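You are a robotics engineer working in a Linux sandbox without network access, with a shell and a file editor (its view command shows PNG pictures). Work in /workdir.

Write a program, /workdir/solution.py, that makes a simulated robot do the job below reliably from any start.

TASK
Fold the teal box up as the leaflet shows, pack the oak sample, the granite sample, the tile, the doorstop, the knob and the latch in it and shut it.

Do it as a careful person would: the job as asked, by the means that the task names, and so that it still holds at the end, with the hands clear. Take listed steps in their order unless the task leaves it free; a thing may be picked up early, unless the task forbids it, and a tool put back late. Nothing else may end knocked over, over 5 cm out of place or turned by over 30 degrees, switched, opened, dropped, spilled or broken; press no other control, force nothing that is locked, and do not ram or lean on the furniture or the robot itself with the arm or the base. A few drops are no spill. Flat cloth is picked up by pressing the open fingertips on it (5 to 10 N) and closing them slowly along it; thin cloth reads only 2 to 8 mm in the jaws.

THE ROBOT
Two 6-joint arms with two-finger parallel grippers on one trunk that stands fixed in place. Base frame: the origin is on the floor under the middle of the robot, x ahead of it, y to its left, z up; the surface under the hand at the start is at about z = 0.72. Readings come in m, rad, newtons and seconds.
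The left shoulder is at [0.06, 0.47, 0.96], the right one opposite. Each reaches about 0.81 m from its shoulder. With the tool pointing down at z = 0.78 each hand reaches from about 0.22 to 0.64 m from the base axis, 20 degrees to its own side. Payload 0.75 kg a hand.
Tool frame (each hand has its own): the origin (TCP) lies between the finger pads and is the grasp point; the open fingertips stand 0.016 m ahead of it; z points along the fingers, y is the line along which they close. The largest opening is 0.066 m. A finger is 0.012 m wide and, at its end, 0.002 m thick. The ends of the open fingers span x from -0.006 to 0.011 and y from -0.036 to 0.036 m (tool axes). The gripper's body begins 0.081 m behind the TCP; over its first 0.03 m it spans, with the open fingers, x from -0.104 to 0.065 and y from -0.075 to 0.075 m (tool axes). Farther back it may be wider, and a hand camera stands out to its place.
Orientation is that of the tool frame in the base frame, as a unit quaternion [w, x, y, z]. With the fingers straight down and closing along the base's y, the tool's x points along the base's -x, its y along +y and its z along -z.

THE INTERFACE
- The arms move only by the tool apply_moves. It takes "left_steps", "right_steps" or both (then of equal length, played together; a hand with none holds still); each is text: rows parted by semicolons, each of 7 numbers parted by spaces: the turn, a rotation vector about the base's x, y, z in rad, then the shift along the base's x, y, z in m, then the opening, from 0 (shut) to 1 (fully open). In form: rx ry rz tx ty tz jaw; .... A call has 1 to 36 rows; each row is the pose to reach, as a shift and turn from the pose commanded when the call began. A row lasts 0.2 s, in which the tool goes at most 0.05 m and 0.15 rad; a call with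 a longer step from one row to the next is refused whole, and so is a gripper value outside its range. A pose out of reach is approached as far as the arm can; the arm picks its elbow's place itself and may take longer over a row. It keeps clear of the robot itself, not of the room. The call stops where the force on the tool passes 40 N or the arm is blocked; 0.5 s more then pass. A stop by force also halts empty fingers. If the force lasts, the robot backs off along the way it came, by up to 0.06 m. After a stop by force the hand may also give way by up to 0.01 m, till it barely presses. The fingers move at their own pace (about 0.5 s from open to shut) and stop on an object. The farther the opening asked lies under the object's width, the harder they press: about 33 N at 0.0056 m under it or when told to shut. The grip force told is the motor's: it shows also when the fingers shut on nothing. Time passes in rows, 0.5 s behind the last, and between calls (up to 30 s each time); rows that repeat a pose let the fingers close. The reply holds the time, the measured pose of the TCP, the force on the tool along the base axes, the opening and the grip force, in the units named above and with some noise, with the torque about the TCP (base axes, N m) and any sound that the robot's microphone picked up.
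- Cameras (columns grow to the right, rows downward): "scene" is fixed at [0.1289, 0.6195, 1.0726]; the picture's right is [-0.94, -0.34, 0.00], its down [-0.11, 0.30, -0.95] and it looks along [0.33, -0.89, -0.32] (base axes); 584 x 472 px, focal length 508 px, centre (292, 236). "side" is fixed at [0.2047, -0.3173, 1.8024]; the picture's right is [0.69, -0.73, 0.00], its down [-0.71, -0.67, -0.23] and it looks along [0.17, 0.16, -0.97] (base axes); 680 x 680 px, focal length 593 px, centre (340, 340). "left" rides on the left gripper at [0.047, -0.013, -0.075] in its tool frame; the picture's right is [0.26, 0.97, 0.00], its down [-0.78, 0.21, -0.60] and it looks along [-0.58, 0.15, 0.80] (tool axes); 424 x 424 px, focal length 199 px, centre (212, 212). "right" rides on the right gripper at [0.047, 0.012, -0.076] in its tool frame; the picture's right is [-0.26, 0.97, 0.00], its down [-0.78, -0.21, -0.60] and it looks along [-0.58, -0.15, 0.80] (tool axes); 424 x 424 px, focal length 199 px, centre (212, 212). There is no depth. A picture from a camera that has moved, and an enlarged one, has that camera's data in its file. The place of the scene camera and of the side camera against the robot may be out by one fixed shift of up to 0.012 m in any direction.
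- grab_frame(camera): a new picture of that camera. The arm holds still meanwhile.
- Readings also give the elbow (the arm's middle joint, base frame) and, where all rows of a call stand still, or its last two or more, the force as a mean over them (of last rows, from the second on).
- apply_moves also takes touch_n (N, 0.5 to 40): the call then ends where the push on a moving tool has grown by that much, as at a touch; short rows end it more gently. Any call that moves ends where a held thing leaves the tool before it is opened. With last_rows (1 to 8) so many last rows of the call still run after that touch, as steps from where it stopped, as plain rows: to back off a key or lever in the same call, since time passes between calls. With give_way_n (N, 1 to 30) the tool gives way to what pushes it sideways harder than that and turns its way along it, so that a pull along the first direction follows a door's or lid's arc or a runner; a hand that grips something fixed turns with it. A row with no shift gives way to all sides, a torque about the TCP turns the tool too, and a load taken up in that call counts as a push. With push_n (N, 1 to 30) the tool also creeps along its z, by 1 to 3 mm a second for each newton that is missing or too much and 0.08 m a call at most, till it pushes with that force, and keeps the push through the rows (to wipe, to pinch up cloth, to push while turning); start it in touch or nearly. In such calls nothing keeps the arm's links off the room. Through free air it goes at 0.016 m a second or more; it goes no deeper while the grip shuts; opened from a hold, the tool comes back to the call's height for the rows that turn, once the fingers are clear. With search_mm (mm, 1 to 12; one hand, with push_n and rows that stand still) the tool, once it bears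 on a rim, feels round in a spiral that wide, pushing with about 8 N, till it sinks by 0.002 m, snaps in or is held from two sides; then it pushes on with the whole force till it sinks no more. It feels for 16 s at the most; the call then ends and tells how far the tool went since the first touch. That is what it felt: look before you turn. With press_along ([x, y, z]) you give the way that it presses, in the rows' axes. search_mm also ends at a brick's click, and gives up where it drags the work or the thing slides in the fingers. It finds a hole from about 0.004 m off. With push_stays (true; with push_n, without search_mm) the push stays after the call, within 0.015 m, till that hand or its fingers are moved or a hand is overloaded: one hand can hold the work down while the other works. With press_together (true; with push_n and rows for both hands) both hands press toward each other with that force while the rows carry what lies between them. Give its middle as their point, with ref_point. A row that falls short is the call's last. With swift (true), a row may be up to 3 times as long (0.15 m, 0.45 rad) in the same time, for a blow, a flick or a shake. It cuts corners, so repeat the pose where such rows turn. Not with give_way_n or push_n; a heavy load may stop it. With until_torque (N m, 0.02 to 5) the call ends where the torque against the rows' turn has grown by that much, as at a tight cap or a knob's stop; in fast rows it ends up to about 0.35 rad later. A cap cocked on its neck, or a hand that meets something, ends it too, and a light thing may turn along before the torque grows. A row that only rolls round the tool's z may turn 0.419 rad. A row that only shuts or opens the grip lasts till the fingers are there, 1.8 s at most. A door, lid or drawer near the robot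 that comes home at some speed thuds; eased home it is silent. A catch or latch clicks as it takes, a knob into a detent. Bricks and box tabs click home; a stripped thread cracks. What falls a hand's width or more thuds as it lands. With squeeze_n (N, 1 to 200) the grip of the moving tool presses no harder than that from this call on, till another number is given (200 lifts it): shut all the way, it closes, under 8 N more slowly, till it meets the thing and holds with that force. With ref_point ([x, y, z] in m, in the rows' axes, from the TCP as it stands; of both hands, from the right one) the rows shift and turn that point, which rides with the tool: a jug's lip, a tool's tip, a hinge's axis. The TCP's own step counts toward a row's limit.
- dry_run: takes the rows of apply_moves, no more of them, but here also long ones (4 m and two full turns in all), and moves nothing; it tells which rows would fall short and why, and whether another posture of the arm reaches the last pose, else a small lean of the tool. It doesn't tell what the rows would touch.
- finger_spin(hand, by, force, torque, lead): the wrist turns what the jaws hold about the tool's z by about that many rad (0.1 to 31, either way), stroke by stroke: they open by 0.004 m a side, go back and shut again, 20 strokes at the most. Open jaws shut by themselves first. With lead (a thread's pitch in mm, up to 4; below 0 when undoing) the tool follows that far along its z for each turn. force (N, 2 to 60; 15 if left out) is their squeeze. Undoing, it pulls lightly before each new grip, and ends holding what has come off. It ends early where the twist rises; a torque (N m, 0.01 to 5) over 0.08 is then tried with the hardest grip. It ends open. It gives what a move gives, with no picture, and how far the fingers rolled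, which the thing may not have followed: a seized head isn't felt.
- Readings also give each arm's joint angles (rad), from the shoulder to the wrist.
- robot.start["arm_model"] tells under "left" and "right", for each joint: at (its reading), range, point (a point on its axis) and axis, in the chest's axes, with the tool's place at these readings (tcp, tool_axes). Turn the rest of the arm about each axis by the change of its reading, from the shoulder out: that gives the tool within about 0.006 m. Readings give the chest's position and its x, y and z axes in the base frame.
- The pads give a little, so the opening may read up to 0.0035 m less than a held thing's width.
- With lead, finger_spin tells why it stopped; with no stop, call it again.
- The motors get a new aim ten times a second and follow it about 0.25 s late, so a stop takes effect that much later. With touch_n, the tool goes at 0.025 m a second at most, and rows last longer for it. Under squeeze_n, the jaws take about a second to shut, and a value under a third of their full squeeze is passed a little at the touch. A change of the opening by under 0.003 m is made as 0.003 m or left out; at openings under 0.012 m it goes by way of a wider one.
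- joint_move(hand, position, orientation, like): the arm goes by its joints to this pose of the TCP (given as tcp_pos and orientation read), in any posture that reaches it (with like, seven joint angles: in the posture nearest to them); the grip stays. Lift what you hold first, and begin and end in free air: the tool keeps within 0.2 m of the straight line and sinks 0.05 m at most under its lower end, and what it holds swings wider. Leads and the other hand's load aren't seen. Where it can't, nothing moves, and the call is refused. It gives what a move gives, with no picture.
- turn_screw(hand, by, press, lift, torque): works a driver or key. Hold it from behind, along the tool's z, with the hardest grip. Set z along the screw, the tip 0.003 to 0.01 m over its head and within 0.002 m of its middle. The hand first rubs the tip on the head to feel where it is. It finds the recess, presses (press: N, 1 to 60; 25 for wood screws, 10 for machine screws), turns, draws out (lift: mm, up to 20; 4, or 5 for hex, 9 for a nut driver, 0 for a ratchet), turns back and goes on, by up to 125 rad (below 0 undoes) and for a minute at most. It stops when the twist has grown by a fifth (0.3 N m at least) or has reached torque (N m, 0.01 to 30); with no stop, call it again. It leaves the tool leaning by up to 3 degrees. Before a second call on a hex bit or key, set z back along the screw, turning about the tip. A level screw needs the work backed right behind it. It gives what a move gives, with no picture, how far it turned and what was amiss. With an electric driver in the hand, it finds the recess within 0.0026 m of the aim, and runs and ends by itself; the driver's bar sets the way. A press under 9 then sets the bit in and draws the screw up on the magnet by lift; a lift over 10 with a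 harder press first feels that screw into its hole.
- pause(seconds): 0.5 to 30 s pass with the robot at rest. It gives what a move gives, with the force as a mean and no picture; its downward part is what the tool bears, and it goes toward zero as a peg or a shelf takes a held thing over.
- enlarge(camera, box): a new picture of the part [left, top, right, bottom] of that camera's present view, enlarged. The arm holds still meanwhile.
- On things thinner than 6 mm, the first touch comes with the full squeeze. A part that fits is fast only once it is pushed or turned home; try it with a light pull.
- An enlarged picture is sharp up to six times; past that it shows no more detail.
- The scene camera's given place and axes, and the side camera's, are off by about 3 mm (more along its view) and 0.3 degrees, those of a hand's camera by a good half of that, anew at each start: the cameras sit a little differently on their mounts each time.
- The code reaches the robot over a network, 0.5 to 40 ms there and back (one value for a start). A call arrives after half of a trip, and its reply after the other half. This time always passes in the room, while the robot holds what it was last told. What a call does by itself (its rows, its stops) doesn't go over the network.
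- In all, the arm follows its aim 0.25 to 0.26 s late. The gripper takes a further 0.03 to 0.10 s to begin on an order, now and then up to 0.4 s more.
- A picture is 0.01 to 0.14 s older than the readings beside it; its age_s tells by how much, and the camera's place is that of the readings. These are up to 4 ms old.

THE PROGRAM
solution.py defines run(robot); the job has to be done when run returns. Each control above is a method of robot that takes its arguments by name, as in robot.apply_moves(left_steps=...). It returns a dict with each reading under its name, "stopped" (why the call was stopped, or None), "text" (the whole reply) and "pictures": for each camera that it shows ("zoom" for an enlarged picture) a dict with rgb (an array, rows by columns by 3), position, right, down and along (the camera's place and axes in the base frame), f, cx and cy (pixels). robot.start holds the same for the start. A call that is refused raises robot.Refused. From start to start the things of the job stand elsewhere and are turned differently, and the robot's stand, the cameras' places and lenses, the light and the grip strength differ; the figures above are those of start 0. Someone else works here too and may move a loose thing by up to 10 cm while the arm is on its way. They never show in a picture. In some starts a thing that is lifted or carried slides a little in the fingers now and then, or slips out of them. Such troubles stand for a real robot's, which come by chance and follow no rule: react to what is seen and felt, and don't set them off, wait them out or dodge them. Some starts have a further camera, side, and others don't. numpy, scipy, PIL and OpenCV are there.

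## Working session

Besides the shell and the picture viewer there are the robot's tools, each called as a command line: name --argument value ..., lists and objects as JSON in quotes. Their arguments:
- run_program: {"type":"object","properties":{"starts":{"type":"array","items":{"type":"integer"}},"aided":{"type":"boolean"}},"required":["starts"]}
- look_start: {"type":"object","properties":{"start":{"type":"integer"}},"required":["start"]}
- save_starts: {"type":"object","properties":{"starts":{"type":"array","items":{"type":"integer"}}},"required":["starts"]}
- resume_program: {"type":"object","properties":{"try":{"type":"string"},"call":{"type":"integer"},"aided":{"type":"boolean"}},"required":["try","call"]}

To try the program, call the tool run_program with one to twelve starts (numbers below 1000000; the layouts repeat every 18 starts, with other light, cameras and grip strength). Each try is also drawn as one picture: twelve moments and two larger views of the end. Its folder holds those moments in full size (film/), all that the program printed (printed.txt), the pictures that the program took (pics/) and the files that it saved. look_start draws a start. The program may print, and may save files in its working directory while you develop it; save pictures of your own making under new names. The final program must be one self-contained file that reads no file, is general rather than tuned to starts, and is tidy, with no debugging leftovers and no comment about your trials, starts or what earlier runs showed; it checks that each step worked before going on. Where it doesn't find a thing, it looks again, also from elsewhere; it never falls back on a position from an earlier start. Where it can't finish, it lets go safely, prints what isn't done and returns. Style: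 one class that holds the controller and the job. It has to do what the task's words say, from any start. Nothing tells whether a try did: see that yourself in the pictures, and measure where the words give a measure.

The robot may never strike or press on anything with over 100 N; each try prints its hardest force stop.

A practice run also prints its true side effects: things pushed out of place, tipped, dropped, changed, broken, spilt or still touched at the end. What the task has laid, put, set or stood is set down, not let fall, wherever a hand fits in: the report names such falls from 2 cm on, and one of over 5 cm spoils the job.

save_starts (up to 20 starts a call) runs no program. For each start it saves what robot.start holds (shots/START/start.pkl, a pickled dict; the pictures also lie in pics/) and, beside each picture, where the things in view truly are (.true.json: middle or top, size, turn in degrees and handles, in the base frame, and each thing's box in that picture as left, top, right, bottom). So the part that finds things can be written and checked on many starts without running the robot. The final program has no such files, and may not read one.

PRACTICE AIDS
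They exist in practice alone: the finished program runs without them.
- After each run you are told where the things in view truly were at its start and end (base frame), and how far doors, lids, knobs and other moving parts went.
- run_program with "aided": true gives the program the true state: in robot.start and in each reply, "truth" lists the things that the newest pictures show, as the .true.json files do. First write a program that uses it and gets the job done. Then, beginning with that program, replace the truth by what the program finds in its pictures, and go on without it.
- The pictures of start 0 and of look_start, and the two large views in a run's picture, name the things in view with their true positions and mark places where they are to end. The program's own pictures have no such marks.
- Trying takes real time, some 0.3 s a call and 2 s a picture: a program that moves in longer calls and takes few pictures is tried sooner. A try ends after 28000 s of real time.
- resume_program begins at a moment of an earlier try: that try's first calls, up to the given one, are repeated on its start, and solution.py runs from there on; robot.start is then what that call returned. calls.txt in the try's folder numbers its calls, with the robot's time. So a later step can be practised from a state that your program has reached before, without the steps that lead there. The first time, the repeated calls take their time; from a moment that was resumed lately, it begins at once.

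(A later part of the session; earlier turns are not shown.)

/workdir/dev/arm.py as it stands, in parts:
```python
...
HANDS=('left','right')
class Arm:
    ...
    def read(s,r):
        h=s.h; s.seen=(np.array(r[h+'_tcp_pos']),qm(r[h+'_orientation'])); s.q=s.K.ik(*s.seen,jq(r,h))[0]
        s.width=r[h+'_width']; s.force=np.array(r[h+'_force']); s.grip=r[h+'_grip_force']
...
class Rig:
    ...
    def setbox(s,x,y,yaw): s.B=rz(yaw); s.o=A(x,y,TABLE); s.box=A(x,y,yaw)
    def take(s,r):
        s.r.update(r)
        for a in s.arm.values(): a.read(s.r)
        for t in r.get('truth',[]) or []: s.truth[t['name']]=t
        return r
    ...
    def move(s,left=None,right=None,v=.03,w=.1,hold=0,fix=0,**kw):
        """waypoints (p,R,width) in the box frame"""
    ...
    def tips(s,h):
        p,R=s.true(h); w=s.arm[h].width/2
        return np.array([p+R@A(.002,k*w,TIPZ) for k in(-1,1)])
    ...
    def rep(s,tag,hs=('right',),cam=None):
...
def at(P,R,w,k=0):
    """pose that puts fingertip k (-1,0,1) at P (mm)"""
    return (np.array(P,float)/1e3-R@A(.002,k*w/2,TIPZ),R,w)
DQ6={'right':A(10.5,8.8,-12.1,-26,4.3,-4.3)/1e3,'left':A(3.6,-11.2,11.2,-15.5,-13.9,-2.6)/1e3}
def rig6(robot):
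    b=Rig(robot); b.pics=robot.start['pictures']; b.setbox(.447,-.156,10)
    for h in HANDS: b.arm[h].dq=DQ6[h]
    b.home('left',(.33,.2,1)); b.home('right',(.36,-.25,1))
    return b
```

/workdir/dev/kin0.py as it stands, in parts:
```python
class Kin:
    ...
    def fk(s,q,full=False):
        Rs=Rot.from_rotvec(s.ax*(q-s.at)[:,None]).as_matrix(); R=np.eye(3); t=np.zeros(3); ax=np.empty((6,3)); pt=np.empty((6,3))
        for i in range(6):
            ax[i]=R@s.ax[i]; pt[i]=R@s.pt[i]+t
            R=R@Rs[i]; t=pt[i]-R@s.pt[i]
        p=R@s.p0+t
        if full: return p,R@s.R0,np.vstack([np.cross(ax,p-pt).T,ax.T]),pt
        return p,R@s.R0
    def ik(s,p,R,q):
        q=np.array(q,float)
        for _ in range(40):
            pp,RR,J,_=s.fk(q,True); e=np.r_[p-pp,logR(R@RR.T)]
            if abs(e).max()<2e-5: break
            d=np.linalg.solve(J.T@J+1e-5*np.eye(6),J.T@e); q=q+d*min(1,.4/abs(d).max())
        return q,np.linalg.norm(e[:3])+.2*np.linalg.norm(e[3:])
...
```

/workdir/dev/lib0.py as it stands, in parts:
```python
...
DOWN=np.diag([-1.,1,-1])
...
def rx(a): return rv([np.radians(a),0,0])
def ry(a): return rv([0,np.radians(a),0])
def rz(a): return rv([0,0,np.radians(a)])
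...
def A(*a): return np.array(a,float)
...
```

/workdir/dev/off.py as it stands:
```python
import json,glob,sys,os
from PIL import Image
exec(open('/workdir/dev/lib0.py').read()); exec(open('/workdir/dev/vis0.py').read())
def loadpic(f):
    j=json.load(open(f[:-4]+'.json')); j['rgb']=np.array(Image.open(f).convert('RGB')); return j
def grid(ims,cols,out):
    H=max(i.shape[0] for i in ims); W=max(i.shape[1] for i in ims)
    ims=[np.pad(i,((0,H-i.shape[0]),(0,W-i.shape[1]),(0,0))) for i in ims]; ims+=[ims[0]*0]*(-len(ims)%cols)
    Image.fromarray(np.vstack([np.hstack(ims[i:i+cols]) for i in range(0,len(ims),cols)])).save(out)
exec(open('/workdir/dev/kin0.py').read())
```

run_program --starts '[6]' --aided true

```text
start 6: the program ran to its end; ended at 78 s after 40 calls; force stops 0; side effects: none; picture: runs/018_start6/film.png
truly, at the start (base frame, m): teal box middle [0.447, -0.156, 0.721], turned -170.0 degrees; oak sample middle [0.268, 0.173, 0.729], turned -67.0 degrees; teal box inside top [0.447, -0.158, 0.723], turned -170.0 degrees; granite sample middle [0.565, 0.218, 0.729], turned -100.0 degrees; tile middle [0.437, 0.289, 0.729], turned 39.0 degrees; doorstop middle [0.36, 0.123, 0.731], turned -65.0 degrees; knob middle [0.588, 0.107, 0.731], turned -72.0 degrees; latch middle [0.464, 0.148, 0.73], turned 172.0 degrees; teal box right front ear middle [0.306, -0.051, 0.721], turned to -0.0 degrees (shut 90.0, open 0.0); teal box right side middle [0.327, -0.177, 0.721], turned to 0.0 degrees (shut 90.0, open 0.0); teal box front wall middle [0.425, -0.032, 0.721], turned to -0.0 degrees (shut 90.0, open 0.0); teal box wall top middle [0.421, -0.004, 0.721], turned to -0.0 degrees (shut 90.0, open 0.0); teal box inner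 wall middle [0.416, 0.023, 0.721], turned to 0.0 degrees (shut 90.0, open 0.0); teal box right back ear middle [0.349, -0.301, 0.721], turned to 0.0 degrees (shut 90.0, open 0.0); teal box back wall middle [0.468, -0.281, 0.721], turned to -0.0 degrees (shut 90.0, open 0.0); teal box left front ear middle [0.544, -0.01, 0.721], turned to -0.0 degrees (shut 90.0, open 0.0)
truly, at the end (base frame, m): teal box middle [0.454, -0.146, 0.722], turned -170.0 degrees; oak sample middle [0.268, 0.173, 0.729], turned -67.0 degrees; teal box inside top [0.454, -0.147, 0.723], turned -170.0 degrees; granite sample middle [0.565, 0.218, 0.729], turned -100.0 degrees; tile middle [0.437, 0.289, 0.729], turned 39.0 degrees; doorstop middle [0.36, 0.123, 0.731], turned -65.0 degrees; knob middle [0.588, 0.107, 0.731], turned -72.0 degrees; latch middle [0.464, 0.148, 0.73], turned 172.0 degrees; teal box right back ear middle [0.357, -0.289, 0.731], turned to 20.3 degrees (shut 90.0, open 0.0); teal box right side middle [0.335, -0.167, 0.721], turned to -0.0 degrees (shut 90.0, open 0.0); teal box back wall middle [0.476, -0.27, 0.722], turned to 0.0 degrees (shut 90.0, open 0.0); teal box right lid wing middle [0.388, -0.412, 0.722], turned to 0.0 degrees (shut 90.0, open 0.0); teal box lid middle [0.497, -0.389, 0.722], turned to -0.0 degrees (shut 90.0, open 0.0); teal box right front ear middle [0.313, -0.041, 0.722], turned to 0.0 degrees (shut 90.0, open 0.0); teal box left back ear middle [0.595, -0.248, 0.722], turned to 0.0 degrees (shut 90.0, open 0.0); teal box front wall middle [0.432, -0.021, 0.722], turned to -0.0 degrees (shut 90.0, open 0.0)
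truly, parts that move: teal box right front ear turns from 90 (shut) to 0 (open) degrees: -0 at the start, -0 to -0 on the way, 0 at the end; teal box right side turns from 90 (shut) to 0 (open) degrees: 0 at the start, -0.1 to 0 on the way, -0 at the end; teal box front wall turns from 90 (shut) to 0 (open) degrees: -0 at the start, -0 to -0 on the way, -0 at the end; teal box wall top turns from 90 (shut) to 0 (open) degrees: -0 at the start, -0 to -0 on the way, -0 at the end; teal box inner wall turns from 90 (shut) to 0 (open) degrees: 0 at the start, 0 to 0 on the way, 0 at the end; teal box right back ear turns from 90 (shut) to 0 (open) degrees: 0 at the start, 0 to 47.6 on the way, 20.3 at the end; teal box back wall turns from 90 (shut) to 0 (open) degrees: -0 at the start, -0 to -0 on the way, 0 at the end; teal box left front ear turns from 90 (shut) to 0 (open) degrees: -0 at the start, -0 to -0 on the way, -0 at the end
0.1 {'right back ear': 3.3}[([1.0, -0.0, 2.0], 1, 0)]
[open] r tips [[-113.4, -157.7, 25.6], [-113.4, -96.6, 3.2]] e=[ 3.6 -2.9  4.8] F=[-2. -4.  6.] g=0.0 {'right back ear': 1.3}[([3.0, 4.0, 2.0], 0, 0)]
[up] r tips [[-118.2, -155.1, 51.8], [-117.8, -93.3, 29.0]] e=[-1.  -0.  -0.3] F=[ 3.  2. -4.] g=0.2 {'right back ear': 4.5}[([3.0, 4.0, 2.0], 0, 0)]
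[z] r tips [[-116.4, -158.8, 4.2], [-116.7, -93.5, 3.0]] e=[ 0.4 -0.2  4.1] F=[-7. -3. 17.] g=0.0 {'right back ear': 4.5}[([0.0, 0.0, 2.0], 0, 0)]
[sq w60.8] r tips [[-115.7, -154.7, 4.2], [-116.2, -93.9, 3.2]] e=[1.  1.7 4.2] F=[-5. -1. 18.] g=8.8 {'right back ear': 4.5}[([0.0, 0.0, 2.0], 0, 0)]
[t10.7 w60.2] r tips [[-115.5, -152.6, 14.2], [-116.1, -93.4, 3.2]] e=[1.1 2.4 4. ] F=[-6. -2. 18.] g=7.6 {'right back ear': 15.0}[([0.0, 0.0, 2.0], 0, 0)]
[t20.4 w57.2] r tips [[-115.8, -149.2, 23.6], [-116.2, -95.5, 3.8]] e=[0.9 1.7 3.9] F=[-5. -3. 14.] g=4.4 {'right back ear': 25.1}[([0.0, 0.0, 2.0], 0, 0)]
[t30.0 w53.2] r tips [[-116.0, -144.7, 30.5], [-116.0, -98.7, 3.9]] e=[1.  0.2 2.7] F=[-5. -3. 12.] g=7.4 {'right back ear': 32.3}[([1.0, 1.0, 2.0], 0, 0)]
[open] r tips [[-114.5, -152.7, 36.3], [-114.5, -96.4, 3.4]] e=[ 2.5 -2.6  5.3] F=[-1. -2.  7.] g=0.1 {'right back ear': 11.5}[([2.0, 3.0, 2.0], 0, 0)]
[up] r tips [[-115.3, -150.9, 62.4], [-115.0, -93.7, 29.6]] e=[ 1.8 -0.5  0.6] F=[ 4.  3. -4.] g=0.0 {'right back ear': 11.5}[([2.0, 3.0, 2.0], 0, 0)]
[z] r tips [[-117.2, -158.1, 11.4], [-117.1, -93.5, 3.3]] e=[-0.2 -0.1  4.4] F=[-10.  -5.  23.] g=0.0 {'right back ear': 11.5}[([0.0, 0.0, 2.0], 0, 0)]
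[sq w60.5] r tips [[-115.6, -153.9, 10.7], [-116.1, -93.9, 3.1]] e=[1.1 1.8 4. ] F=[-8. -3. 20.] g=6.9 {'right back ear': 11.6}[([0.0, 0.0, 2.0], 0, 0)]
[t19.9 w59.7] r tips [[-115.9, -149.7, 23.4], [-116.5, -93.5, 3.2]] e=[0.6 2.6 3.8] F=[-4. -1. 16.] g=4.8 {'right back ear': 25.3}[([0.0, 0.0, 2.0], 0, 0)]
[t32.4 w53.5] r tips [[-116.4, -142.9, 32.2], [-116.4, -97.6, 3.6]] e=[0.5 0.9 2.3] F=[-2. -2. 10.] g=6.7 {'right back ear': 35.1}[([1.0, 1.0, 2.0], 0, 0)]
[t45.0 w53.2] r tips [[-116.7, -135.1, 41.4], [-116.7, -97.4, 3.8]] e=[0.2 0.7 1.7] F=[-2. -1.  8.] g=6.3 {'right back ear': 47.6}[([1.0, 1.0, 2.0], 0, 0)]
[open] r tips [[-115.5, -141.8, 49.1], [-115.9, -96.5, 3.2]] e=[ 1.3 -2.2  5.2] F=[-2. -1.  9.] g=0.1 {'right back ear': 20.3}[([1.0, 2.0, 2.0], 0, 0)]
[up] r tips [[-117.4, -139.2, 74.9], [-117.3, -92.5, 28.5]] e=[-0.4  1.  -0.2] F=[ 4.  2. -4.] g=0.0 {'right back ear': 20.3}[([1.0, 2.0, 2.0], 0, 0)]
```

```bash
/workdir/dev/last | head -14
```

```text
[z] r tips [[-115.2, -159.4, 0.5], [-116.3, -93.9, 3.1]] e=[ 1.2 -0.6  4. ] F=[-9. -5. 20.] g=0.1 {}[([0.0, 0.0, 2.0], 0, 0)]
[sq w60.5] r tips [[-112.5, -154.2, 0.6], [-113.8, -93.8, 3.2]] e=[3.7 2.  4.1] F=[-5. -2. 18.] g=7.1 {}[([2.0, 1.0, 2.0], 0, 0)]
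[t1.9 w60.2] r tips [[-112.9, -153.9, 4.9], [-114.0, -93.8, 3.2]] e=[3.4 2.1 4.1] F=[-4.  0. 10.] g=7.1 {'right back ear': 4.6}[([2.0, 1.0, 2.0], 0, 0)]
[t5.9 w60.2] r tips [[-112.7, -153.5, 9.0], [-113.9, -93.6, 3.4]] e=[3.5 2.2 4. ] F=[-4. -0. 13.] g=5.3 {'right back ear': 8.9}[([2.0, 1.0, 2.0], 0, 0)]
[t10.0 w59.9] r tips [[-113.2, -152.5, 13.4], [-114.3, -93.4, 3.3]] e=[3.  2.5 4. ] F=[-4. -1. 11.] g=5.7 {'right back ear': 13.6}[([2.0, 1.0, 2.0], 0, 0)]
[open] r tips [[-112.9, -157.3, 14.6], [-114.0, -93.2, 3.4]] e=[3.4 0.3 4.6] F=[-6. -3. 20.] g=0.2 {}[([2.0, 1.0, 2.0], 0, 0)]
[up] r tips [[-117.7, -158.2, 40.1], [-117.7, -93.3, 28.8]] e=[-0.7 -0.3 -1. ] F=[ 4.  2. -4.] g=0.1 {}[([2.0, 1.0, 2.0], 0, 0)]
[z] r tips [[-116.3, -159.4, 0.4], [-117.1, -93.9, 3.0]] e=[ 0.3 -0.7  3.9] F=[-9. -4. 20.] g=0.1 {}[([0.0, 1.0, 2.0], 0, 0)]
[sq w59.9] r tips [[-115.0, -154.1, 0.5], [-116.0, -94.3, 3.1]] e=[1.4 1.7 4. ] F=[-7. -1. 18.] g=9.4 {}[([1.0, 1.0, 2.0], 0, 0)]
[t5.2 w59.7] r tips [[-115.0, -153.3, 8.2], [-116.1, -93.9, 3.3]] e=[1.3 2.2 4. ] F=[-7. -2. 15.] g=8.6 {'right back ear': 8.2}[([1.0, 1.0, 2.0], 0, 0)]
[t12.6 w59.4] r tips [[-115.2, -151.7, 15.9], [-116.1, -93.6, 3.3]] e=[1.3 2.5 3.9] F=[-7. -2. 16.] g=7.3 {'right back ear': 16.2}[([1.0, 1.0, 2.0], 0, 0)]
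[t20.0 w41.3] r tips [[-116.2, -140.9, 18.1], [-116.6, -102.2, 3.8]] e=[0.5 2.6 1.3] F=[-3. -1.  4.] g=0.1 {'right back ear': 3.3}[([1.0, -0.0, 2.0], 1, 0)]
[open] r tips [[-113.4, -157.7, 25.6], [-113.4, -96.6, 3.2]] e=[ 3.6 -2.9  4.8] F=[-2. -4.  6.] g=0.0 {'right back ear': 1.3}[([3.0, 4.0, 2.0], 0, 0)]
[up] r tips [[-118.2, -155.1, 51.8], [-117.8, -93.3, 29.0]] e=[-1.  -0.  -0.3] F=[ 3.  2. -4.] g=0.2 {'right back ear': 4.5}[([3.0, 4.0, 2.0], 0, 0)]
```

```bash
cd /workdir/dev; tail -3 ../runs/018_start6/calls.txt | cut -c1-150; cat >> arm.py <<'E'
def again(robot):
    st=pickle.loads(START6); b=Rig(robot,dict(robot.start,arm_model=st['arm_model'])); b.pics=st['pictures']
    for h in HANDS:
        a=b.arm[h]; a.dq=DQ6[h]; p,R=a.seen; q=Rot.from_matrix(R).as_quat()
        b.take(robot.joint_move(hand=h,position=list(p+[0,0,.02]),orientation=list(q[[3,0,1,2]]))); a.cmd=(p+[0,0,.02],R); a.want=a.q.copy()
    return b
def rebox(b):
    T=b.truth['teal box']; b.setbox(*T['centre'][:2],T['yaw']+180)
E
python3 - <<'E'
import pickle
s=pickle.load(open('/workdir/shots/6/start.pkl','rb'))
import numpy as np
d={'arm_model':s['arm_model'],'pictures':{c:{k:(np.zeros(v.shape[:2]+(0,),'u1') if k=='rgb' else v) for k,v in p.items()} for c,p in s['pictures'].items()}}
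open('/workdir/dev/st6.py','w').write('START6=%r\n'%pickle.dumps(d))
E
cat > e11.py <<'E'
def run(robot):
    b=again(robot); a=b.arm['right']; rebox(b); b.rep('start')
    def P(th,s,w,dy=0,dz=0,x=-119):
        R=rx(90-th)@DOWN; d=A(0,-np.cos(np.radians(th)),np.sin(np.radians(th)))
        return at(A(x,-98.2+dy,1.5+dz)+s*d,R,w/1e3)
    b.move(right=[P(55,25,65.9,dy=-22,dz=70),P(55,25,65.9,dy=-22,dz=2)],fix=2); b.rep('out')
    b.move(right=P(55,25,65.9,dz=2),v=.01); b.rep('in')
    b.move(right=[P(55,25,0,dz=0)],squeeze_n=15,hold=3); b.rep('grip')
    last=55
    for th in(60,75,90,90,105,120,135,135):
        b.move(right=[P(t,25,0) for t in np.linspace(last,th,4)]); b.rep('th%d'%th)
        if last==th: b.take(robot.pause(seconds=10))
        b.move(right=P(th,25,65.9)); b.rep('   open')
        b.move(right=P(th,25,0),hold=2); last=th
    b.move(right=P(th,25,65.9)); b.move(right=P(th,90,65.9)); b.rep('off')
    b.take(robot.pause(seconds=30)); b.rep('off')
E
./mk lib0.py kin0.py st6.py arm.py e11.py
```

```text
38 75.6 s apply_moves
39 77.4 s apply_moves
40 78.3 s apply_moves
```

resume_program --try "runs/018_start6" --call 40 --aided true

```text
start 6: the program ran to its end; ended at 195 s after 34 calls; force stops 0; side effects: none; picture: runs/019_start6/film.png
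truly, at the start (base frame, m): teal box middle [0.447, -0.156, 0.721], turned -170.0 degrees; oak sample middle [0.268, 0.173, 0.729], turned -67.0 degrees; teal box inside top [0.447, -0.158, 0.723], turned -170.0 degrees; granite sample middle [0.565, 0.218, 0.729], turned -100.0 degrees; tile middle [0.437, 0.289, 0.729], turned 39.0 degrees; doorstop middle [0.36, 0.123, 0.731], turned -65.0 degrees; knob middle [0.588, 0.107, 0.731], turned -72.0 degrees; latch middle [0.464, 0.148, 0.73], turned 172.0 degrees; teal box right front ear middle [0.306, -0.051, 0.721], turned to -0.0 degrees (shut 90.0, open 0.0); teal box right side middle [0.327, -0.177, 0.721], turned to 0.0 degrees (shut 90.0, open 0.0); teal box front wall middle [0.425, -0.032, 0.721], turned to -0.0 degrees (shut 90.0, open 0.0); teal box wall top middle [0.421, -0.004, 0.721], turned to -0.0 degrees (shut 90.0, open 0.0); teal box inner wall middle [0.416, 0.023, 0.721], turned to 0.0 degrees (shut 90.0, open 0.0); teal box right back ear middle [0.349, -0.301, 0.721], turned to 0.0 degrees (shut 90.0, open 0.0); teal box back wall middle [0.468, -0.281, 0.721], turned to -0.0 degrees (shut 90.0, open 0.0); teal box left front ear middle [0.544, -0.01, 0.721], turned to -0.0 degrees (shut 90.0, open 0.0)
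truly, at the end (base frame, m): teal box middle [0.45, -0.09, 0.722], turned -172.0 degrees; oak sample middle [0.268, 0.173, 0.729], turned -67.0 degrees; teal box inside top [0.451, -0.092, 0.723], turned -172.0 degrees; granite sample middle [0.565, 0.218, 0.729], turned -100.0 degrees; tile middle [0.437, 0.289, 0.729], turned 39.0 degrees; doorstop middle [0.358, 0.129, 0.731], turned -68.0 degrees; knob middle [0.588, 0.107, 0.731], turned -72.0 degrees; latch middle [0.464, 0.148, 0.73], turned 172.0 degrees; teal box right back ear middle [0.347, -0.229, 0.73], turned to 17.8 degrees (shut 90.0, open 0.0); teal box right side middle [0.33, -0.106, 0.722], turned to -0.1 degrees (shut 90.0, open 0.0); teal box back wall middle [0.467, -0.215, 0.722], turned to -0.1 degrees (shut 90.0, open 0.0); teal box right lid wing middle [0.373, -0.353, 0.722], turned to 0.0 degrees (shut 90.0, open 0.0); teal box lid middle [0.483, -0.335, 0.721], turned to 0.1 degrees (shut 90.0, open 0.0); teal box right front ear middle [0.314, 0.02, 0.722], turned to 1.2 degrees (shut 90.0, open 0.0); teal box front wall middle [0.434, 0.035, 0.722], turned to -0.0 degrees (shut 90.0, open 0.0); teal box left back ear middle [0.587, -0.199, 0.722], turned to 0.0 degrees (shut 90.0, open 0.0)
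truly, parts that move: teal box right front ear turns from 90 (shut) to 0 (open) degrees: -0 at the start, -0 to 1.2 on the way, 1.2 at the end; teal box right side turns from 90 (shut) to 0 (open) degrees: 0 at the start, -0.5 to 0 on the way, -0.1 at the end; teal box front wall turns from 90 (shut) to 0 (open) degrees: -0 at the start, -0 to -0 on the way, -0 at the end; teal box wall top turns from 90 (shut) to 0 (open) degrees: -0 at the start, -0 to -0 on the way, -0 at the end; teal box inner wall turns from 90 (shut) to 0 (open) degrees: 0 at the start, 0 to 0 on the way, 0 at the end; teal box right back ear turns from 90 (shut) to 0 (open) degrees: 0 at the start, 0 to 47.6 on the way, 17.8 at the end; teal box back wall turns from 90 (shut) to 0 (open) degrees: -0 at the start, -0.1 to -0 on the way, -0.1 at the end; teal box left front ear turns from 90 (shut) to 0 (open) degrees: -0 at the start, -0 to -0 on the way, -0 at the end
.2, 30.8]] e=[ 4.9 -3.   4.2] F=[-0. -2.  5.] g=24.6 {'right back ear': 36.9}[([6.0, 26.0, 2.0], -2, 0)]
[   open] r tips [[-114.5, -139.2, 21.0], [-112.8, -75.7, 38.5]] e=[ 5.  -2.9  4.1] F=[0. 0. 1.] g=0.0 {'right back ear': 21.2}[([6.0, 27.0, 2.0], -2, 0)]
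[th90] r tips [[-119.2, -97.0, 27.4], [-119.2, -97.0, 27.4]] e=[-0.3  1.1  0.9] F=[-4. -3.  1.] g=19.1 {'right back ear': 21.2}[([6.0, 27.0, 2.0], -2, 0)]
[   open] r tips [[-119.0, -129.4, 27.2], [-119.1, -63.5, 27.6]] e=[-0.1  1.6  0.9] F=[ 1.  1. -0.] g=0.1 {'right back ear': 21.2}[([6.0, 27.0, 2.0], -2, 0)]
[th90] r tips [[-119.6, -97.1, 27.3], [-119.6, -97.1, 27.3]] e=[-0.6  1.1  0.8] F=[-0. -0.  0.] g=17.7 {'right back ear': 21.2}[([6.0, 27.0, 2.0], -2, 0)]
[   open] r tips [[-119.2, -129.8, 27.1], [-118.8, -63.9, 27.4]] e=[-0.   1.3  0.7] F=[ 1.  1. -1.] g=0.1 {'right back ear': 21.2}[([6.0, 27.0, 2.0], -2, 0)]
[th105] r tips [[-119.1, -90.2, 26.0], [-119.1, -90.2, 26.0]] e=[-0.1  1.4  0.4] F=[-3. -2.  3.] g=19.5 {'right back ear': 21.2}[([6.0, 27.0, 2.0], -2, 0)]
[   open] r tips [[-118.3, -122.1, 34.6], [-118.2, -58.4, 17.7]] e=[0.7 1.4 0.5] F=[0. 1. 0.] g=0.0 {'right back ear': 21.2}[([6.0, 27.0, 2.0], -2, 0)]
[th120] r tips [[-119.3, -84.7, 23.4], [-119.3, -84.7, 23.4]] e=[-0.3  0.9  0.3] F=[-3. -3.  2.] g=16.6 {'right back ear': 21.2}[([6.0, 27.0, 2.0], -2, 0)]
[   open] r tips [[-119.3, -112.8, 39.1], [-119.8, -55.6, 6.5]] e=[-0.5  1.4 -0.3] F=[0. 0. 0.] g=0.1 {'right back ear': 21.2}[([6.0, 27.0, 2.0], -2, 0)]
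[th135] r tips [[-118.5, -80.1, 19.0], [-118.5, -80.1, 19.0]] e=[ 0.5  0.3 -0.1] F=[-4. -4.  2.] g=19.2 {'right back ear': 21.2}[([6.0, 27.0, 2.0], -2, 0)]
[   open] r tips [[-116.1, -107.3, 48.6], [-116.4, -62.1, 2.9]] e=[ 2.8 -4.1  6.5] F=[-2. -2. 12.] g=0.0 {'right back ear': 21.2}[([7.0, 29.0, 2.0], -2, 0)]
[th135] r tips [[-117.9, -80.6, 21.4], [-117.9, -80.6, 21.4]] e=[ 1.1 -0.2  2.4] F=[-3. -3.  3.] g=25.9 {'right back ear': 21.2, 'right side': -0.5}[([7.0, 29.0, 2.0], -2, 0)]
[   open] r tips [[-115.9, -107.3, 48.5], [-116.4, -62.2, 3.0]] e=[ 3.  -4.2  6.5] F=[-2. -3. 14.] g=0.0 {'right back ear': 21.2}[([8.0, 30.0, 2.0], -2, 0)]
[off] r tips [[-120.5, -58.1, 87.7], [-120.5, -11.3, 41.4]] e=[-1.5 -0.2 -0.5] F=[ 0. -1. -4.] g=0.1 {'right back ear': 17.8, 'right front ear': 1.2}[([6.0, 56.0, 2.0], -2, 0)]
[off] r tips [[-118.4, -54.5, 93.6], [-118.1, -7.1, 47.8]] e=[0.7 3.6 5.7] F=[ 2.  1. -1.] g=0.0 {'right back ear': 17.8, 'right front ear': 1.2}[([6.0, 56.0, 2.0], -2, 0)]
```

```bash
/workdir/dev/last | head -12
```

```text
[start] r tips [[-121.5, -143.3, 84.7], [-122.4, -97.4, 37.4]] e=[0. 0. 0.] F=[ 4.  2. -3.] g=0.1 {'right back ear': 20.3}[([0.0, 0.0, 2.0], 0, 0)]
[out] r tips [[-119.0, -161.7, 6.1], [-119.4, -107.8, 44.1]] e=[-0.3 -0.3  1.1] F=[-2.  0.  3.] g=0.1 {'right back ear': 20.3}[([0.0, 0.0, 2.0], 0, 0)]
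[in] r tips [[-118.5, -140.9, 4.8], [-118.6, -87.0, 42.6]] e=[ 0.4 -1.4 -0.3] F=[-3.  0.  2.] g=0.1 {'right back ear': 20.3}[([0.0, 0.0, 2.0], 0, 0)]
[grip] r tips [[-117.2, -131.1, 9.8], [-117.2, -96.5, 33.9]] e=[ 1.6 -1.3 -0.1] F=[-3. -0.  2.] g=0.4 {'right back ear': 27.3}[([2.0, 4.0, 2.0], -1, 0)]
[th60] r tips [[-118.3, -118.3, 18.3], [-118.3, -105.9, 25.5]] e=[ 0.6 -1.4 -1.2] F=[ 0. -1. -5.] g=0.3 {'right back ear': 33.4}[([5.0, 14.0, 2.0], -2, 0)]
[   open] r tips [[-117.0, -139.3, 6.1], [-117.4, -82.1, 38.9]] e=[ 1.7  0.  -0.6] F=[ 2.  0. -3.] g=0.1 {'right back ear': 21.2}[([5.0, 14.0, 2.0], -2, 0)]
[th75] r tips [[-113.9, -110.9, 28.9], [-113.8, -104.2, 30.8]] e=[ 4.9 -3.   4.2] F=[-0. -2.  5.] g=24.6 {'right back ear': 36.9}[([6.0, 26.0, 2.0], -2, 0)]
[   open] r tips [[-114.5, -139.2, 21.0], [-112.8, -75.7, 38.5]] e=[ 5.  -2.9  4.1] F=[0. 0. 1.] g=0.0 {'right back ear': 21.2}[([6.0, 27.0, 2.0], -2, 0)]
[th90] r tips [[-119.2, -97.0, 27.4], [-119.2, -97.0, 27.4]] e=[-0.3  1.1  0.9] F=[-4. -3.  1.] g=19.1 {'right back ear': 21.2}[([6.0, 27.0, 2.0], -2, 0)]
[   open] r tips [[-119.0, -129.4, 27.2], [-119.1, -63.5, 27.6]] e=[-0.1  1.6  0.9] F=[ 1.  1. -0.] g=0.1 {'right back ear': 21.2}[([6.0, 27.0, 2.0], -2, 0)]
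[th90] r tips [[-119.6, -97.1, 27.3], [-119.6, -97.1, 27.3]] e=[-0.6  1.1  0.8] F=[-0. -0.  0.] g=17.7 {'right back ear': 21.2}[([6.0, 27.0, 2.0], -2, 0)]
[   open] r tips [[-119.2, -129.8, 27.1], [-118.8, -63.9, 27.4]] e=[-0.   1.3  0.7] F=[ 1.  1. -1.] g=0.1 {'right back ear': 21.2}[([6.0, 27.0, 2.0], -2, 0)]
```

```bash
cd /workdir/dev; cat > e11.py <<'E'
def run(robot):
    b=again(robot); a=b.arm['right']; rebox(b); b.rep('start')
    RL=rx(-35)@rz(90)@DOWN
    b.move(left=[at((0,150,150),RL,.066),at((0,95,25),RL,.066)],fix=1)
    b.move(left=at((0,95,-6),RL,.066),v=.005); b.rep('L',('left',))
    def P(th,r,tilt,x=-119):
        d=A(0,-np.cos(np.radians(th)),np.sin(np.radians(th)))
        return at(A(x,-98.2,1.5)+r*d,rx(tilt)@DOWN,0)
    b.move(right=[P(30,130,50),P(5,75,50)],fix=2); b.rep('out')
    b.move(right=P(6,48,50),v=.01); b.rep('in')
    last=6
    for th in(40,55,70,85,85,100,115,130,145,160):
        b.move(right=[P(t,46,np.interp(t,[0,40,120,160],[50,50,10,0])) for t in np.linspace(last,th,6)]); b.rep('th%d'%th)
        if last==th: b.take(robot.pause(seconds=10)); 
        lo=max(th-65,8)
        b.move(right=[P(t,46,np.interp(t,[0,40,120,160],[50,50,10,0])) for t in np.linspace(th,lo,6)]); b.rep('   back %d'%lo); last=lo
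    b.take(robot.pause(seconds=30)); b.rep('off')
E
./mk lib0.py kin0.py st6.py arm.py e11.py
```

```text
(no output)
```

resume_program --try "runs/018_start6" --call 40 --aided true

```text
start 6: the program ran to its end; ended at 170 s after 29 calls; force stops 0; side effects: sb box is still touched; sb box right back ear is still touched; picture: runs/020_start6/film.png
truly, at the start (base frame, m): teal box middle [0.447, -0.156, 0.721], turned -170.0 degrees; oak sample middle [0.268, 0.173, 0.729], turned -67.0 degrees; teal box inside top [0.447, -0.158, 0.723], turned -170.0 degrees; granite sample middle [0.565, 0.218, 0.729], turned -100.0 degrees; tile middle [0.437, 0.289, 0.729], turned 39.0 degrees; doorstop middle [0.36, 0.123, 0.731], turned -65.0 degrees; knob middle [0.588, 0.107, 0.731], turned -72.0 degrees; latch middle [0.464, 0.148, 0.73], turned 172.0 degrees; teal box right front ear middle [0.306, -0.051, 0.721], turned to -0.0 degrees (shut 90.0, open 0.0); teal box right side middle [0.327, -0.177, 0.721], turned to 0.0 degrees (shut 90.0, open 0.0); teal box front wall middle [0.425, -0.032, 0.721], turned to -0.0 degrees (shut 90.0, open 0.0); teal box wall top middle [0.421, -0.004, 0.721], turned to -0.0 degrees (shut 90.0, open 0.0); teal box inner wall middle [0.416, 0.023, 0.721], turned to 0.0 degrees (shut 90.0, open 0.0); teal box right back ear middle [0.349, -0.301, 0.721], turned to 0.0 degrees (shut 90.0, open 0.0); teal box back wall middle [0.468, -0.281, 0.721], turned to -0.0 degrees (shut 90.0, open 0.0); teal box left front ear middle [0.544, -0.01, 0.721], turned to -0.0 degrees (shut 90.0, open 0.0)
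truly, at the end (base frame, m): teal box middle [0.46, -0.155, 0.722], turned -170.0 degrees; oak sample middle [0.268, 0.173, 0.729], turned -67.0 degrees; teal box inside top [0.46, -0.156, 0.723], turned -170.0 degrees; granite sample middle [0.565, 0.218, 0.729], turned -100.0 degrees; tile middle [0.437, 0.289, 0.729], turned 39.0 degrees; doorstop middle [0.36, 0.123, 0.731], turned -65.0 degrees; knob middle [0.588, 0.107, 0.731], turned -72.0 degrees; latch middle [0.464, 0.148, 0.73], turned 172.0 degrees; teal box front wall middle [0.438, -0.03, 0.722], turned to 0.5 degrees (shut 90.0, open 0.0); teal box right back ear middle [0.356, -0.262, 0.747], turned to 112.5 degrees (shut 90.0, open 0.0); teal box wall top middle [0.433, -0.003, 0.722], turned to -0.0 degrees (shut 90.0, open 0.0); teal box inner wall middle [0.428, 0.024, 0.722], turned to -0.0 degrees (shut 90.0, open 0.0); teal box right side middle [0.341, -0.176, 0.722], turned to -0.0 degrees (shut 90.0, open 0.0); teal box right front ear middle [0.318, -0.05, 0.722], turned to 0.5 degrees (shut 90.0, open 0.0); teal box left front ear middle [0.557, -0.008, 0.722], turned to 0.5 degrees (shut 90.0, open 0.0); teal box back wall middle [0.482, -0.279, 0.722], turned to -0.0 degrees (shut 90.0, open 0.0)
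truly, parts that move: teal box right front ear turns from 90 (shut) to 0 (open) degrees: -0 at the start, -0 to 0.5 on the way, 0.5 at the end; teal box right side turns from 90 (shut) to 0 (open) degrees: 0 at the start, 0 to 0.3 on the way, -0 at the end; teal box front wall turns from 90 (shut) to 0 (open) degrees: -0 at the start, -0 to 0.5 on the way, 0.5 at the end; teal box wall top turns from 90 (shut) to 0 (open) degrees: -0 at the start, -0 to -0 on the way, -0 at the end; teal box inner wall turns from 90 (shut) to 0 (open) degrees: 0 at the start, 0 to 0 on the way, -0 at the end; teal box right back ear turns from 90 (shut) to 0 (open) degrees: 0 at the start, 0 to 165.6 on the way, 112.5 at the end; teal box back wall turns from 90 (shut) to 0 (open) degrees: -0 at the start, -0.9 to -0 on the way, -0 at the end; teal box left front ear turns from 90 (shut) to 0 (open) degrees: -0 at the start, -0 to 0.5 on the way, 0.5 at the end
ont ear': 0.5}[([4.0, -9.0, 2.0], 0, 0)]
[th100] r tips [[-119.6, -89.4, 46.3], [-119.6, -89.4, 46.3]] e=[-0.6  0.8 -0.6] F=[-1. -0. -3.] g=0.0 {'front wall': 0.5, 'right back ear': 116.5, 'right front ear': 0.5, 'left front ear': 0.5}[([5.0, -9.0, 2.0], 0, 0)]
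[   back 35] r tips [[-119.2, -137.0, 26.1], [-119.2, -137.0, 26.1]] e=[-0.2 -1.1 -1.7] F=[-3.  1.  3.] g=0.2 {'front wall': 0.5, 'right back ear': 58.7, 'right front ear': 0.5, 'left front ear': 0.5}[([5.0, -9.0, 2.0], 0, 0)]
[th115] r tips [[-121.5, -78.3, 42.0], [-121.5, -78.3, 42.0]] e=[-2.4  0.5 -1.3] F=[-3. -2.  3.] g=0.0 {'front wall': 0.5, 'right back ear': 129.9, 'right front ear': 0.5, 'left front ear': 0.5}[([5.0, -9.0, 2.0], 0, 0)]
[   back 50] r tips [[-118.8, -128.1, 35.9], [-118.8, -128.1, 35.9]] e=[ 0.2 -0.2 -0.7] F=[-3.  1.  2.] g=0.0 {'front wall': 0.5, 'right back ear': 66.9, 'right front ear': 0.5, 'left front ear': 0.5}[([5.0, -9.0, 2.0], 0, 0)]
[th130] r tips [[-120.0, -68.9, 35.4], [-120.0, -68.9, 35.4]] e=[-0.9 -0.3 -1.4] F=[-5. -2.  2.] g=0.1 {'front wall': 0.5, 'right back ear': 142.3, 'right front ear': 0.5, 'left front ear': 0.5}[([5.0, -9.0, 2.0], 0, 0)]
[   back 65] r tips [[-117.2, -117.6, 42.1], [-117.2, -117.6, 42.1]] e=[ 1.8  0.1 -1. ] F=[ 0. -0.  2.] g=0.2 {'front wall': 0.5, 'right back ear': 83.3, 'right front ear': 0.5, 'left front ear': 0.5}[([5.0, -9.0, 2.0], 0, 0)]
[th145] r tips [[-120.5, -60.2, 25.7], [-120.5, -60.2, 25.7]] e=[-1.5  0.3 -2.2] F=[-4. -2.  2.] g=0.1 {'front wall': 0.5, 'right back ear': 155.5, 'right front ear': 0.5, 'left front ear': 0.5}[([5.0, -9.0, 2.0], 0, 0)]
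[   back 80] r tips [[-118.4, -106.7, 45.1], [-118.4, -106.7, 45.1]] e=[ 0.6 -0.4 -1.6] F=[-1.  1.  2.] g=0.1 {'front wall': 0.5, 'right back ear': 97.5, 'right front ear': 0.5, 'left front ear': 0.5}[([4.0, -10.0, 2.0], 0, 0)]
[th160] r tips [[-121.0, -53.3, 17.2], [-121.0, -53.3, 17.2]] e=[-2.   1.7 -0. ] F=[-4. -2.  1.] g=0.1 {'front wall': 0.5, 'right back ear': 165.6, 'right front ear': 0.5, 'left front ear': 0.5}[([4.0, -10.0, 2.0], 0, 0)]
[   back 95] r tips [[-118.6, -94.6, 45.5], [-118.6, -94.6, 45.5]] e=[ 0.4 -0.4 -1.8] F=[ 1. -1.  2.] g=0.2 {'front wall': 0.5, 'right back ear': 112.0, 'right front ear': 0.5, 'left front ear': 0.5}[([4.0, -10.0, 2.0], 0, 0)]
[off] r tips [[-122.2, -95.2, 43.1], [-122.2, -95.2, 43.1]] e=[-3.  -1.1 -4.2] F=[0. 0. 1.] g=0.0 {'front wall': 0.5, 'right back ear': 112.5, 'right front ear': 0.5, 'left front ear': 0.5}[([4.0, -10.0, 2.0], 0, 0)]
```

```bash
/workdir/dev/last | head -10
```

```text
[start] r tips [[-121.5, -143.3, 84.7], [-122.4, -97.4, 37.4]] e=[0. 0. 0.] F=[ 4.  2. -3.] g=0.1 {'right back ear': 20.3}[([0.0, 0.0, 2.0], 0, 0)]
[L] l tips [[36.5, 87.3, 11.7], [-29.4, 86.9, 11.3]] e=[ 3.4 -7.6 17.2] F=[-5.  9. 17.] g=0.0 {'right back ear': 20.3}[([3.0, -8.0, 2.0], 0, 0)]
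[out] r tips [[-118.4, -172.3, 7.4], [-118.4, -172.3, 7.4]] e=[ 0.6  0.6 -0.6] F=[ 3. -0. -4.] g=0.1 {'right back ear': 20.3}[([4.0, -8.0, 2.0], 0, 0)]
[in] r tips [[-115.2, -153.1, 6.5], [-115.2, -153.1, 6.5]] e=[ 3.6 -7.2  0. ] F=[ 3. -6. -1.] g=0.2 {'right back ear': 25.2}[([4.0, -8.0, 2.0], 0, 0)]
[th40] r tips [[-118.9, -133.4, 29.1], [-118.9, -133.4, 29.1]] e=[ 0.1  0.1 -1.9] F=[ 2. -0. -6.] g=0.1 {'front wall': 0.3, 'right back ear': 55.7, 'right front ear': 0.3, 'left front ear': 
[   back 8] r tips [[-118.5, -143.1, 6.9], [-118.5, -143.1, 6.9]] e=[ 0.5  0.6 -1. ] F=[-3.  0.  4.] g=0.3 {'right back ear': 36.3, 'front wall': 0.3, 'right front ear': 0.3, 'left front ear
[th55] r tips [[-118.8, -124.0, 37.6], [-118.8, -124.0, 37.6]] e=[ 0.2  0.6 -1.6] F=[ 4. -0. -4.] g=0.0 {'front wall': 0.5, 'right back ear': 70.5, 'right front ear': 0.5, 'left front ear': 
[   back 8] r tips [[-118.1, -144.2, 7.1], [-118.1, -144.2, 7.1]] e=[ 0.9 -0.4 -0.8] F=[-3.  0.  3.] g=0.0 {'right back ear': 35.8, 'front wall': 0.5, 'right front ear': 0.5, 'left front ear
[th70] r tips [[-119.9, -114.1, 43.6], [-119.9, -114.1, 43.6]] e=[-0.8 -0.2 -1.1] F=[ 3. -1. -4.] g=0.1 {'front wall': 0.5, 'right back ear': 86.8, 'right front ear': 0.5, 'left front ear': 
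[   back 8] r tips [[-118.2, -144.1, 6.9], [-118.2, -144.1, 6.9]] e=[ 0.8 -0.4 -1. ] F=[-2.  1.  3.] g=0.0 {'front wall': 0.5, 'right back ear': 42.1, 'right front ear': 0.5, 'left front ear
```

```bash
cd /workdir/dev
cat > e12.py <<'E'
def run(robot):
    b=rig6(robot); D=[]
    for h,P,Rs in(('right',(0,-30),[DOWN,ry(35)@DOWN,ry(-35)@rz(90)@DOWN,rx(40)@DOWN,rx(-25)@DOWN]),('left',(-30,140),[rx(-20)@DOWN,rx(-45)@DOWN,rx(-20)@ry(-30)@DOWN])):
        a=b.arm[h]
        for R in Rs:
            b.move(**{h:[at((*P,60),R,0),at((*P,15),R,0)]},fix=1)
            for z in(9,6,3,0,-3,-6,-10,-14):
                b.move(**{h:at((*P,z),R,0)},v=.004,hold=2)
                D.append((h,a.K.ik(*a.cmd,a.q)[0],a.q.copy(),a.want.copy(),a.way.copy(),a.force.copy(),np.array(b.r[h+'_ft_torque']),b.tips(h)[0]))
                if np.linalg.norm(a.force)>24: break
            b.rep('z%d'%z,(h,)); b.move(**{h:at((*P,60),R,0)})
        b.move(**{h:at((P[0],P[1]*2-100*(h=='right'),250),DOWN,0)})
    pickle.dump(D,open('k.pkl','wb'))
E
./mk lib0.py kin0.py arm.py e12.py
```

```text
(no output)
```

run_program --starts '[6]' --aided true

```text
start 6: the program crashed; ended at 72 s after 55 calls; force stops 0; side effects: none; picture: runs/021_start6/film.png
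truly, at the start (base frame, m): teal box middle [0.447, -0.156, 0.721], turned -170.0 degrees; oak sample middle [0.268, 0.173, 0.729], turned -67.0 degrees; teal box inside top [0.447, -0.158, 0.723], turned -170.0 degrees; granite sample middle [0.565, 0.218, 0.729], turned -100.0 degrees; tile middle [0.437, 0.289, 0.729], turned 39.0 degrees; doorstop middle [0.36, 0.123, 0.731], turned -65.0 degrees; knob middle [0.588, 0.107, 0.731], turned -72.0 degrees; latch middle [0.464, 0.148, 0.73], turned 172.0 degrees; teal box right front ear middle [0.306, -0.051, 0.721], turned to -0.0 degrees (shut 90.0, open 0.0); teal box right side middle [0.327, -0.177, 0.721], turned to 0.0 degrees (shut 90.0, open 0.0); teal box front wall middle [0.425, -0.032, 0.721], turned to -0.0 degrees (shut 90.0, open 0.0); teal box wall top middle [0.421, -0.004, 0.721], turned to -0.0 degrees (shut 90.0, open 0.0); teal box inner wall middle [0.416, 0.023, 0.721], turned to 0.0 degrees (shut 90.0, open 0.0); teal box right back ear middle [0.349, -0.301, 0.721], turned to 0.0 degrees (shut 90.0, open 0.0); teal box back wall middle [0.468, -0.281, 0.721], turned to -0.0 degrees (shut 90.0, open 0.0); teal box left front ear middle [0.544, -0.01, 0.721], turned to -0.0 degrees (shut 90.0, open 0.0)
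truly, at the end (base frame, m): teal box middle [0.45, -0.154, 0.722], turned -170.0 degrees; oak sample middle [0.268, 0.173, 0.729], turned -67.0 degrees; teal box inside top [0.45, -0.156, 0.723], turned -170.0 degrees; granite sample middle [0.565, 0.218, 0.729], turned -100.0 degrees; tile middle [0.437, 0.289, 0.729], turned 39.0 degrees; doorstop middle [0.36, 0.123, 0.731], turned -65.0 degrees; knob middle [0.588, 0.107, 0.731], turned -72.0 degrees; latch middle [0.464, 0.148, 0.73], turned 172.0 degrees; teal box back wall middle [0.471, -0.279, 0.722], turned to 0.0 degrees (shut 90.0, open 0.0); teal box right side middle [0.331, -0.174, 0.722], turned to 0.0 degrees (shut 90.0, open 0.0); teal box left side middle [0.569, -0.134, 0.722], turned to 0.0 degrees (shut 90.0, open 0.0); teal box front wall middle [0.429, -0.03, 0.722], turned to 0.0 degrees (shut 90.0, open 0.0); teal box right back ear middle [0.352, -0.298, 0.722], turned to 0.0 degrees (shut 90.0, open 0.0); teal box left back ear middle [0.59, -0.258, 0.722], turned to 0.0 degrees (shut 90.0, open 0.0); teal box wall top middle [0.424, -0.002, 0.722], turned to -0.0 degrees (shut 90.0, open 0.0); teal box right front ear middle [0.309, -0.049, 0.722], turned to 0.0 degrees (shut 90.0, open 0.0)
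truly, parts that move: teal box right front ear turns from 90 (shut) to 0 (open) degrees: -0 at the start, -0 to -0 on the way, 0 at the end; teal box right side turns from 90 (shut) to 0 (open) degrees: 0 at the start, 0 to 0 on the way, 0 at the end; teal box front wall turns from 90 (shut) to 0 (open) degrees: -0 at the start, -0 to -0 on the way, 0 at the end; teal box wall top turns from 90 (shut) to 0 (open) degrees: -0 at the start, -0 to -0 on the way, -0 at the end; teal box inner wall turns from 90 (shut) to 0 (open) degrees: 0 at the start, 0 to 0 on the way, 0 at the end; teal box right back ear turns from 90 (shut) to 0 (open) degrees: 0 at the start, 0 to 0 on the way, 0 at the end; teal box back wall turns from 90 (shut) to 0 (open) degrees: -0 at the start, -0 to -0 on the way, 0 at the end; teal box left front ear turns from 90 (shut) to 0 (open) degrees: -0 at the start, -0 to -0 on the way, 0 at the end
[z-6] r tips [[1.5, -29.4, 2.7], [1.5, -29.4, 2.7]] e=[1.5 0.5 8.7] F=[-11.  -5.  22.] g=25.6 {}[([3.0, 1.0, 1.0], 0, 0)]
REACH right 0.0 [0.5363 1.238  0.4902 0.2238 1.9846 0.3908]
REACH right 0.0 [0.5363 1.2826 0.4761 0.2209 1.955  0.3836]
REACH right 0.0 [0.5363 1.3382 0.4392 0.2193 1.9367 0.3792]
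REACH right 0.0 [0.5363 1.3466 0.4322 0.2192 1.9352 0.3788]
REACH right 0.0 [0.5363 1.3555 0.4243 0.2191 1.9343 0.3786]
REACH right 0.0 [0.5363 1.3647 0.4158 0.2191 1.9337 0.3784]
REACH right 0.0 [0.5363 1.3742 0.4065 0.2191 1.9334 0.3784]
REACH right 0.0 [0.5363 1.3842 0.3963 0.2191 1.9336 0.3784]
REACH right 0.0 [0.5363 1.3947 0.3851 0.2191 1.9343 0.3786]
REACH right 0.0 [0.5363 1.4063 0.3717 0.2193 1.9361 0.379 ]
REACH right 0.0 [0.5363 1.4139 0.363  0.2194 1.9371 0.3793]
REACH right 0.0 [0.5363 1.4221 0.3531 0.2195 1.9388 0.3797]
REACH right 0.0 [0.5363 1.4306 0.3425 0.2197 1.9408 0.3802]
REACH right 0.0 [0.5363 1.44   0.3302 0.2199 1.9437 0.3808]
[z-14] r tips [[-9.9, -33.3, 15.3], [-9.9, -33.3, 15.3]] e=[-9.9 -3.3 29.3] F=[-5. -2. -0.] g=25.5 {}[([3.0, 1.0, 2.0], 0, 0)]
REACH right 0.0 [0.5363 1.3505 0.4288 0.2192 1.9348 0.3787]
REACH right 0.0 [0.5363 1.2874 0.4735 0.2207 1.9527 0.383 ]
REACH right 0.0 [0.5363 1.2379 0.4905 0.2238 1.9845 0.3908]
[z-14] r tips [[-4.7, -30.7, 19.8], [-4.7, -30.7, 19.8]] e=[-4.6 -0.8 33.8] F=[-3. -2.  3.] g=25.5 {}[([3.0, 1.0, 2.0], 0, 0)]
[z-14] r tips [[-3.1, -31.8, 16.2], [-3.1, -31.8, 16.2]] e=[-3.3 -1.8 30.2] F=[-4. -1.  3.] g=25.5 {}[([3.0, 1.0, 2.0], 0, 0)]
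[z-14] r tips [[-1.3, -28.0, 13.8], [-1.3, -28.0, 13.8]] e=[-1.7  1.9 27.9] F=[-3. -2.  2.] g=25.9 {}[([3.0, 1.0, 2.0], 0, 0)]
Traceback (most recent call last):
  File "solution.py", line 229, in run
    b.rep('z%d'%z,(h,)); b.move(**{h:at((*P,60),R,0)})
                         ~~~~~~^^^^^^^^^^^^^^^^^^^^^^^
  File "solution.py", line 163, in move
    r=s.send(rows,**kw)
  File "solution.py", line 138, in send
    r=s.take(s.robot.apply_moves(**args,**kw))
             ~~~~~~~~~~~~~~~~~~~^^^^^^^^^^^^^
Refused: row 1 steps farther than a row can; nothing moved
```

```bash
cd /workdir/dev; cat > fitk.py <<'E'
exec(open('off.py').read())
D=pickle.load(open('../runs/021_start6/k.pkl','rb')); s0=pickle.load(open('../shots/6/start.pkl','rb'))
E=[];T=[]
for h,qc,q,want,way,F,M,tip in D:
    J=Kin(s0,h).fk(q,True)[2]; t=J.T@np.r_[F,M]; E.append(qc-q); T.append(t)
    if np.linalg.norm(F)>12: print(h[0],np.round((want-q)*1e3),np.round(t,1),F,M,np.round(tip*1e3,1))
E=np.array(E);T=np.array(T)
for j in range(6): print(j,np.polyfit(E[:,j],T[:,j],1),np.corrcoef(E[:,j],T[:,j])[0,1])
E
python3 fitk.py
```

```text
Traceback (most recent call last):
  File "/workdir/dev/fitk.py", line 2, in <module>
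    D=pickle.load(open('../runs/021_start6/k.pkl','rb')); s0=pickle.load(open('../shots/6/start.pkl','rb'))
                  ~~~~^^^^^^^^^^^^^^^^^^^^^^^^^^^^^^^^^
FileNotFoundError: [Errno 2] No such file or directory: '../runs/021_start6/k.pkl'
```

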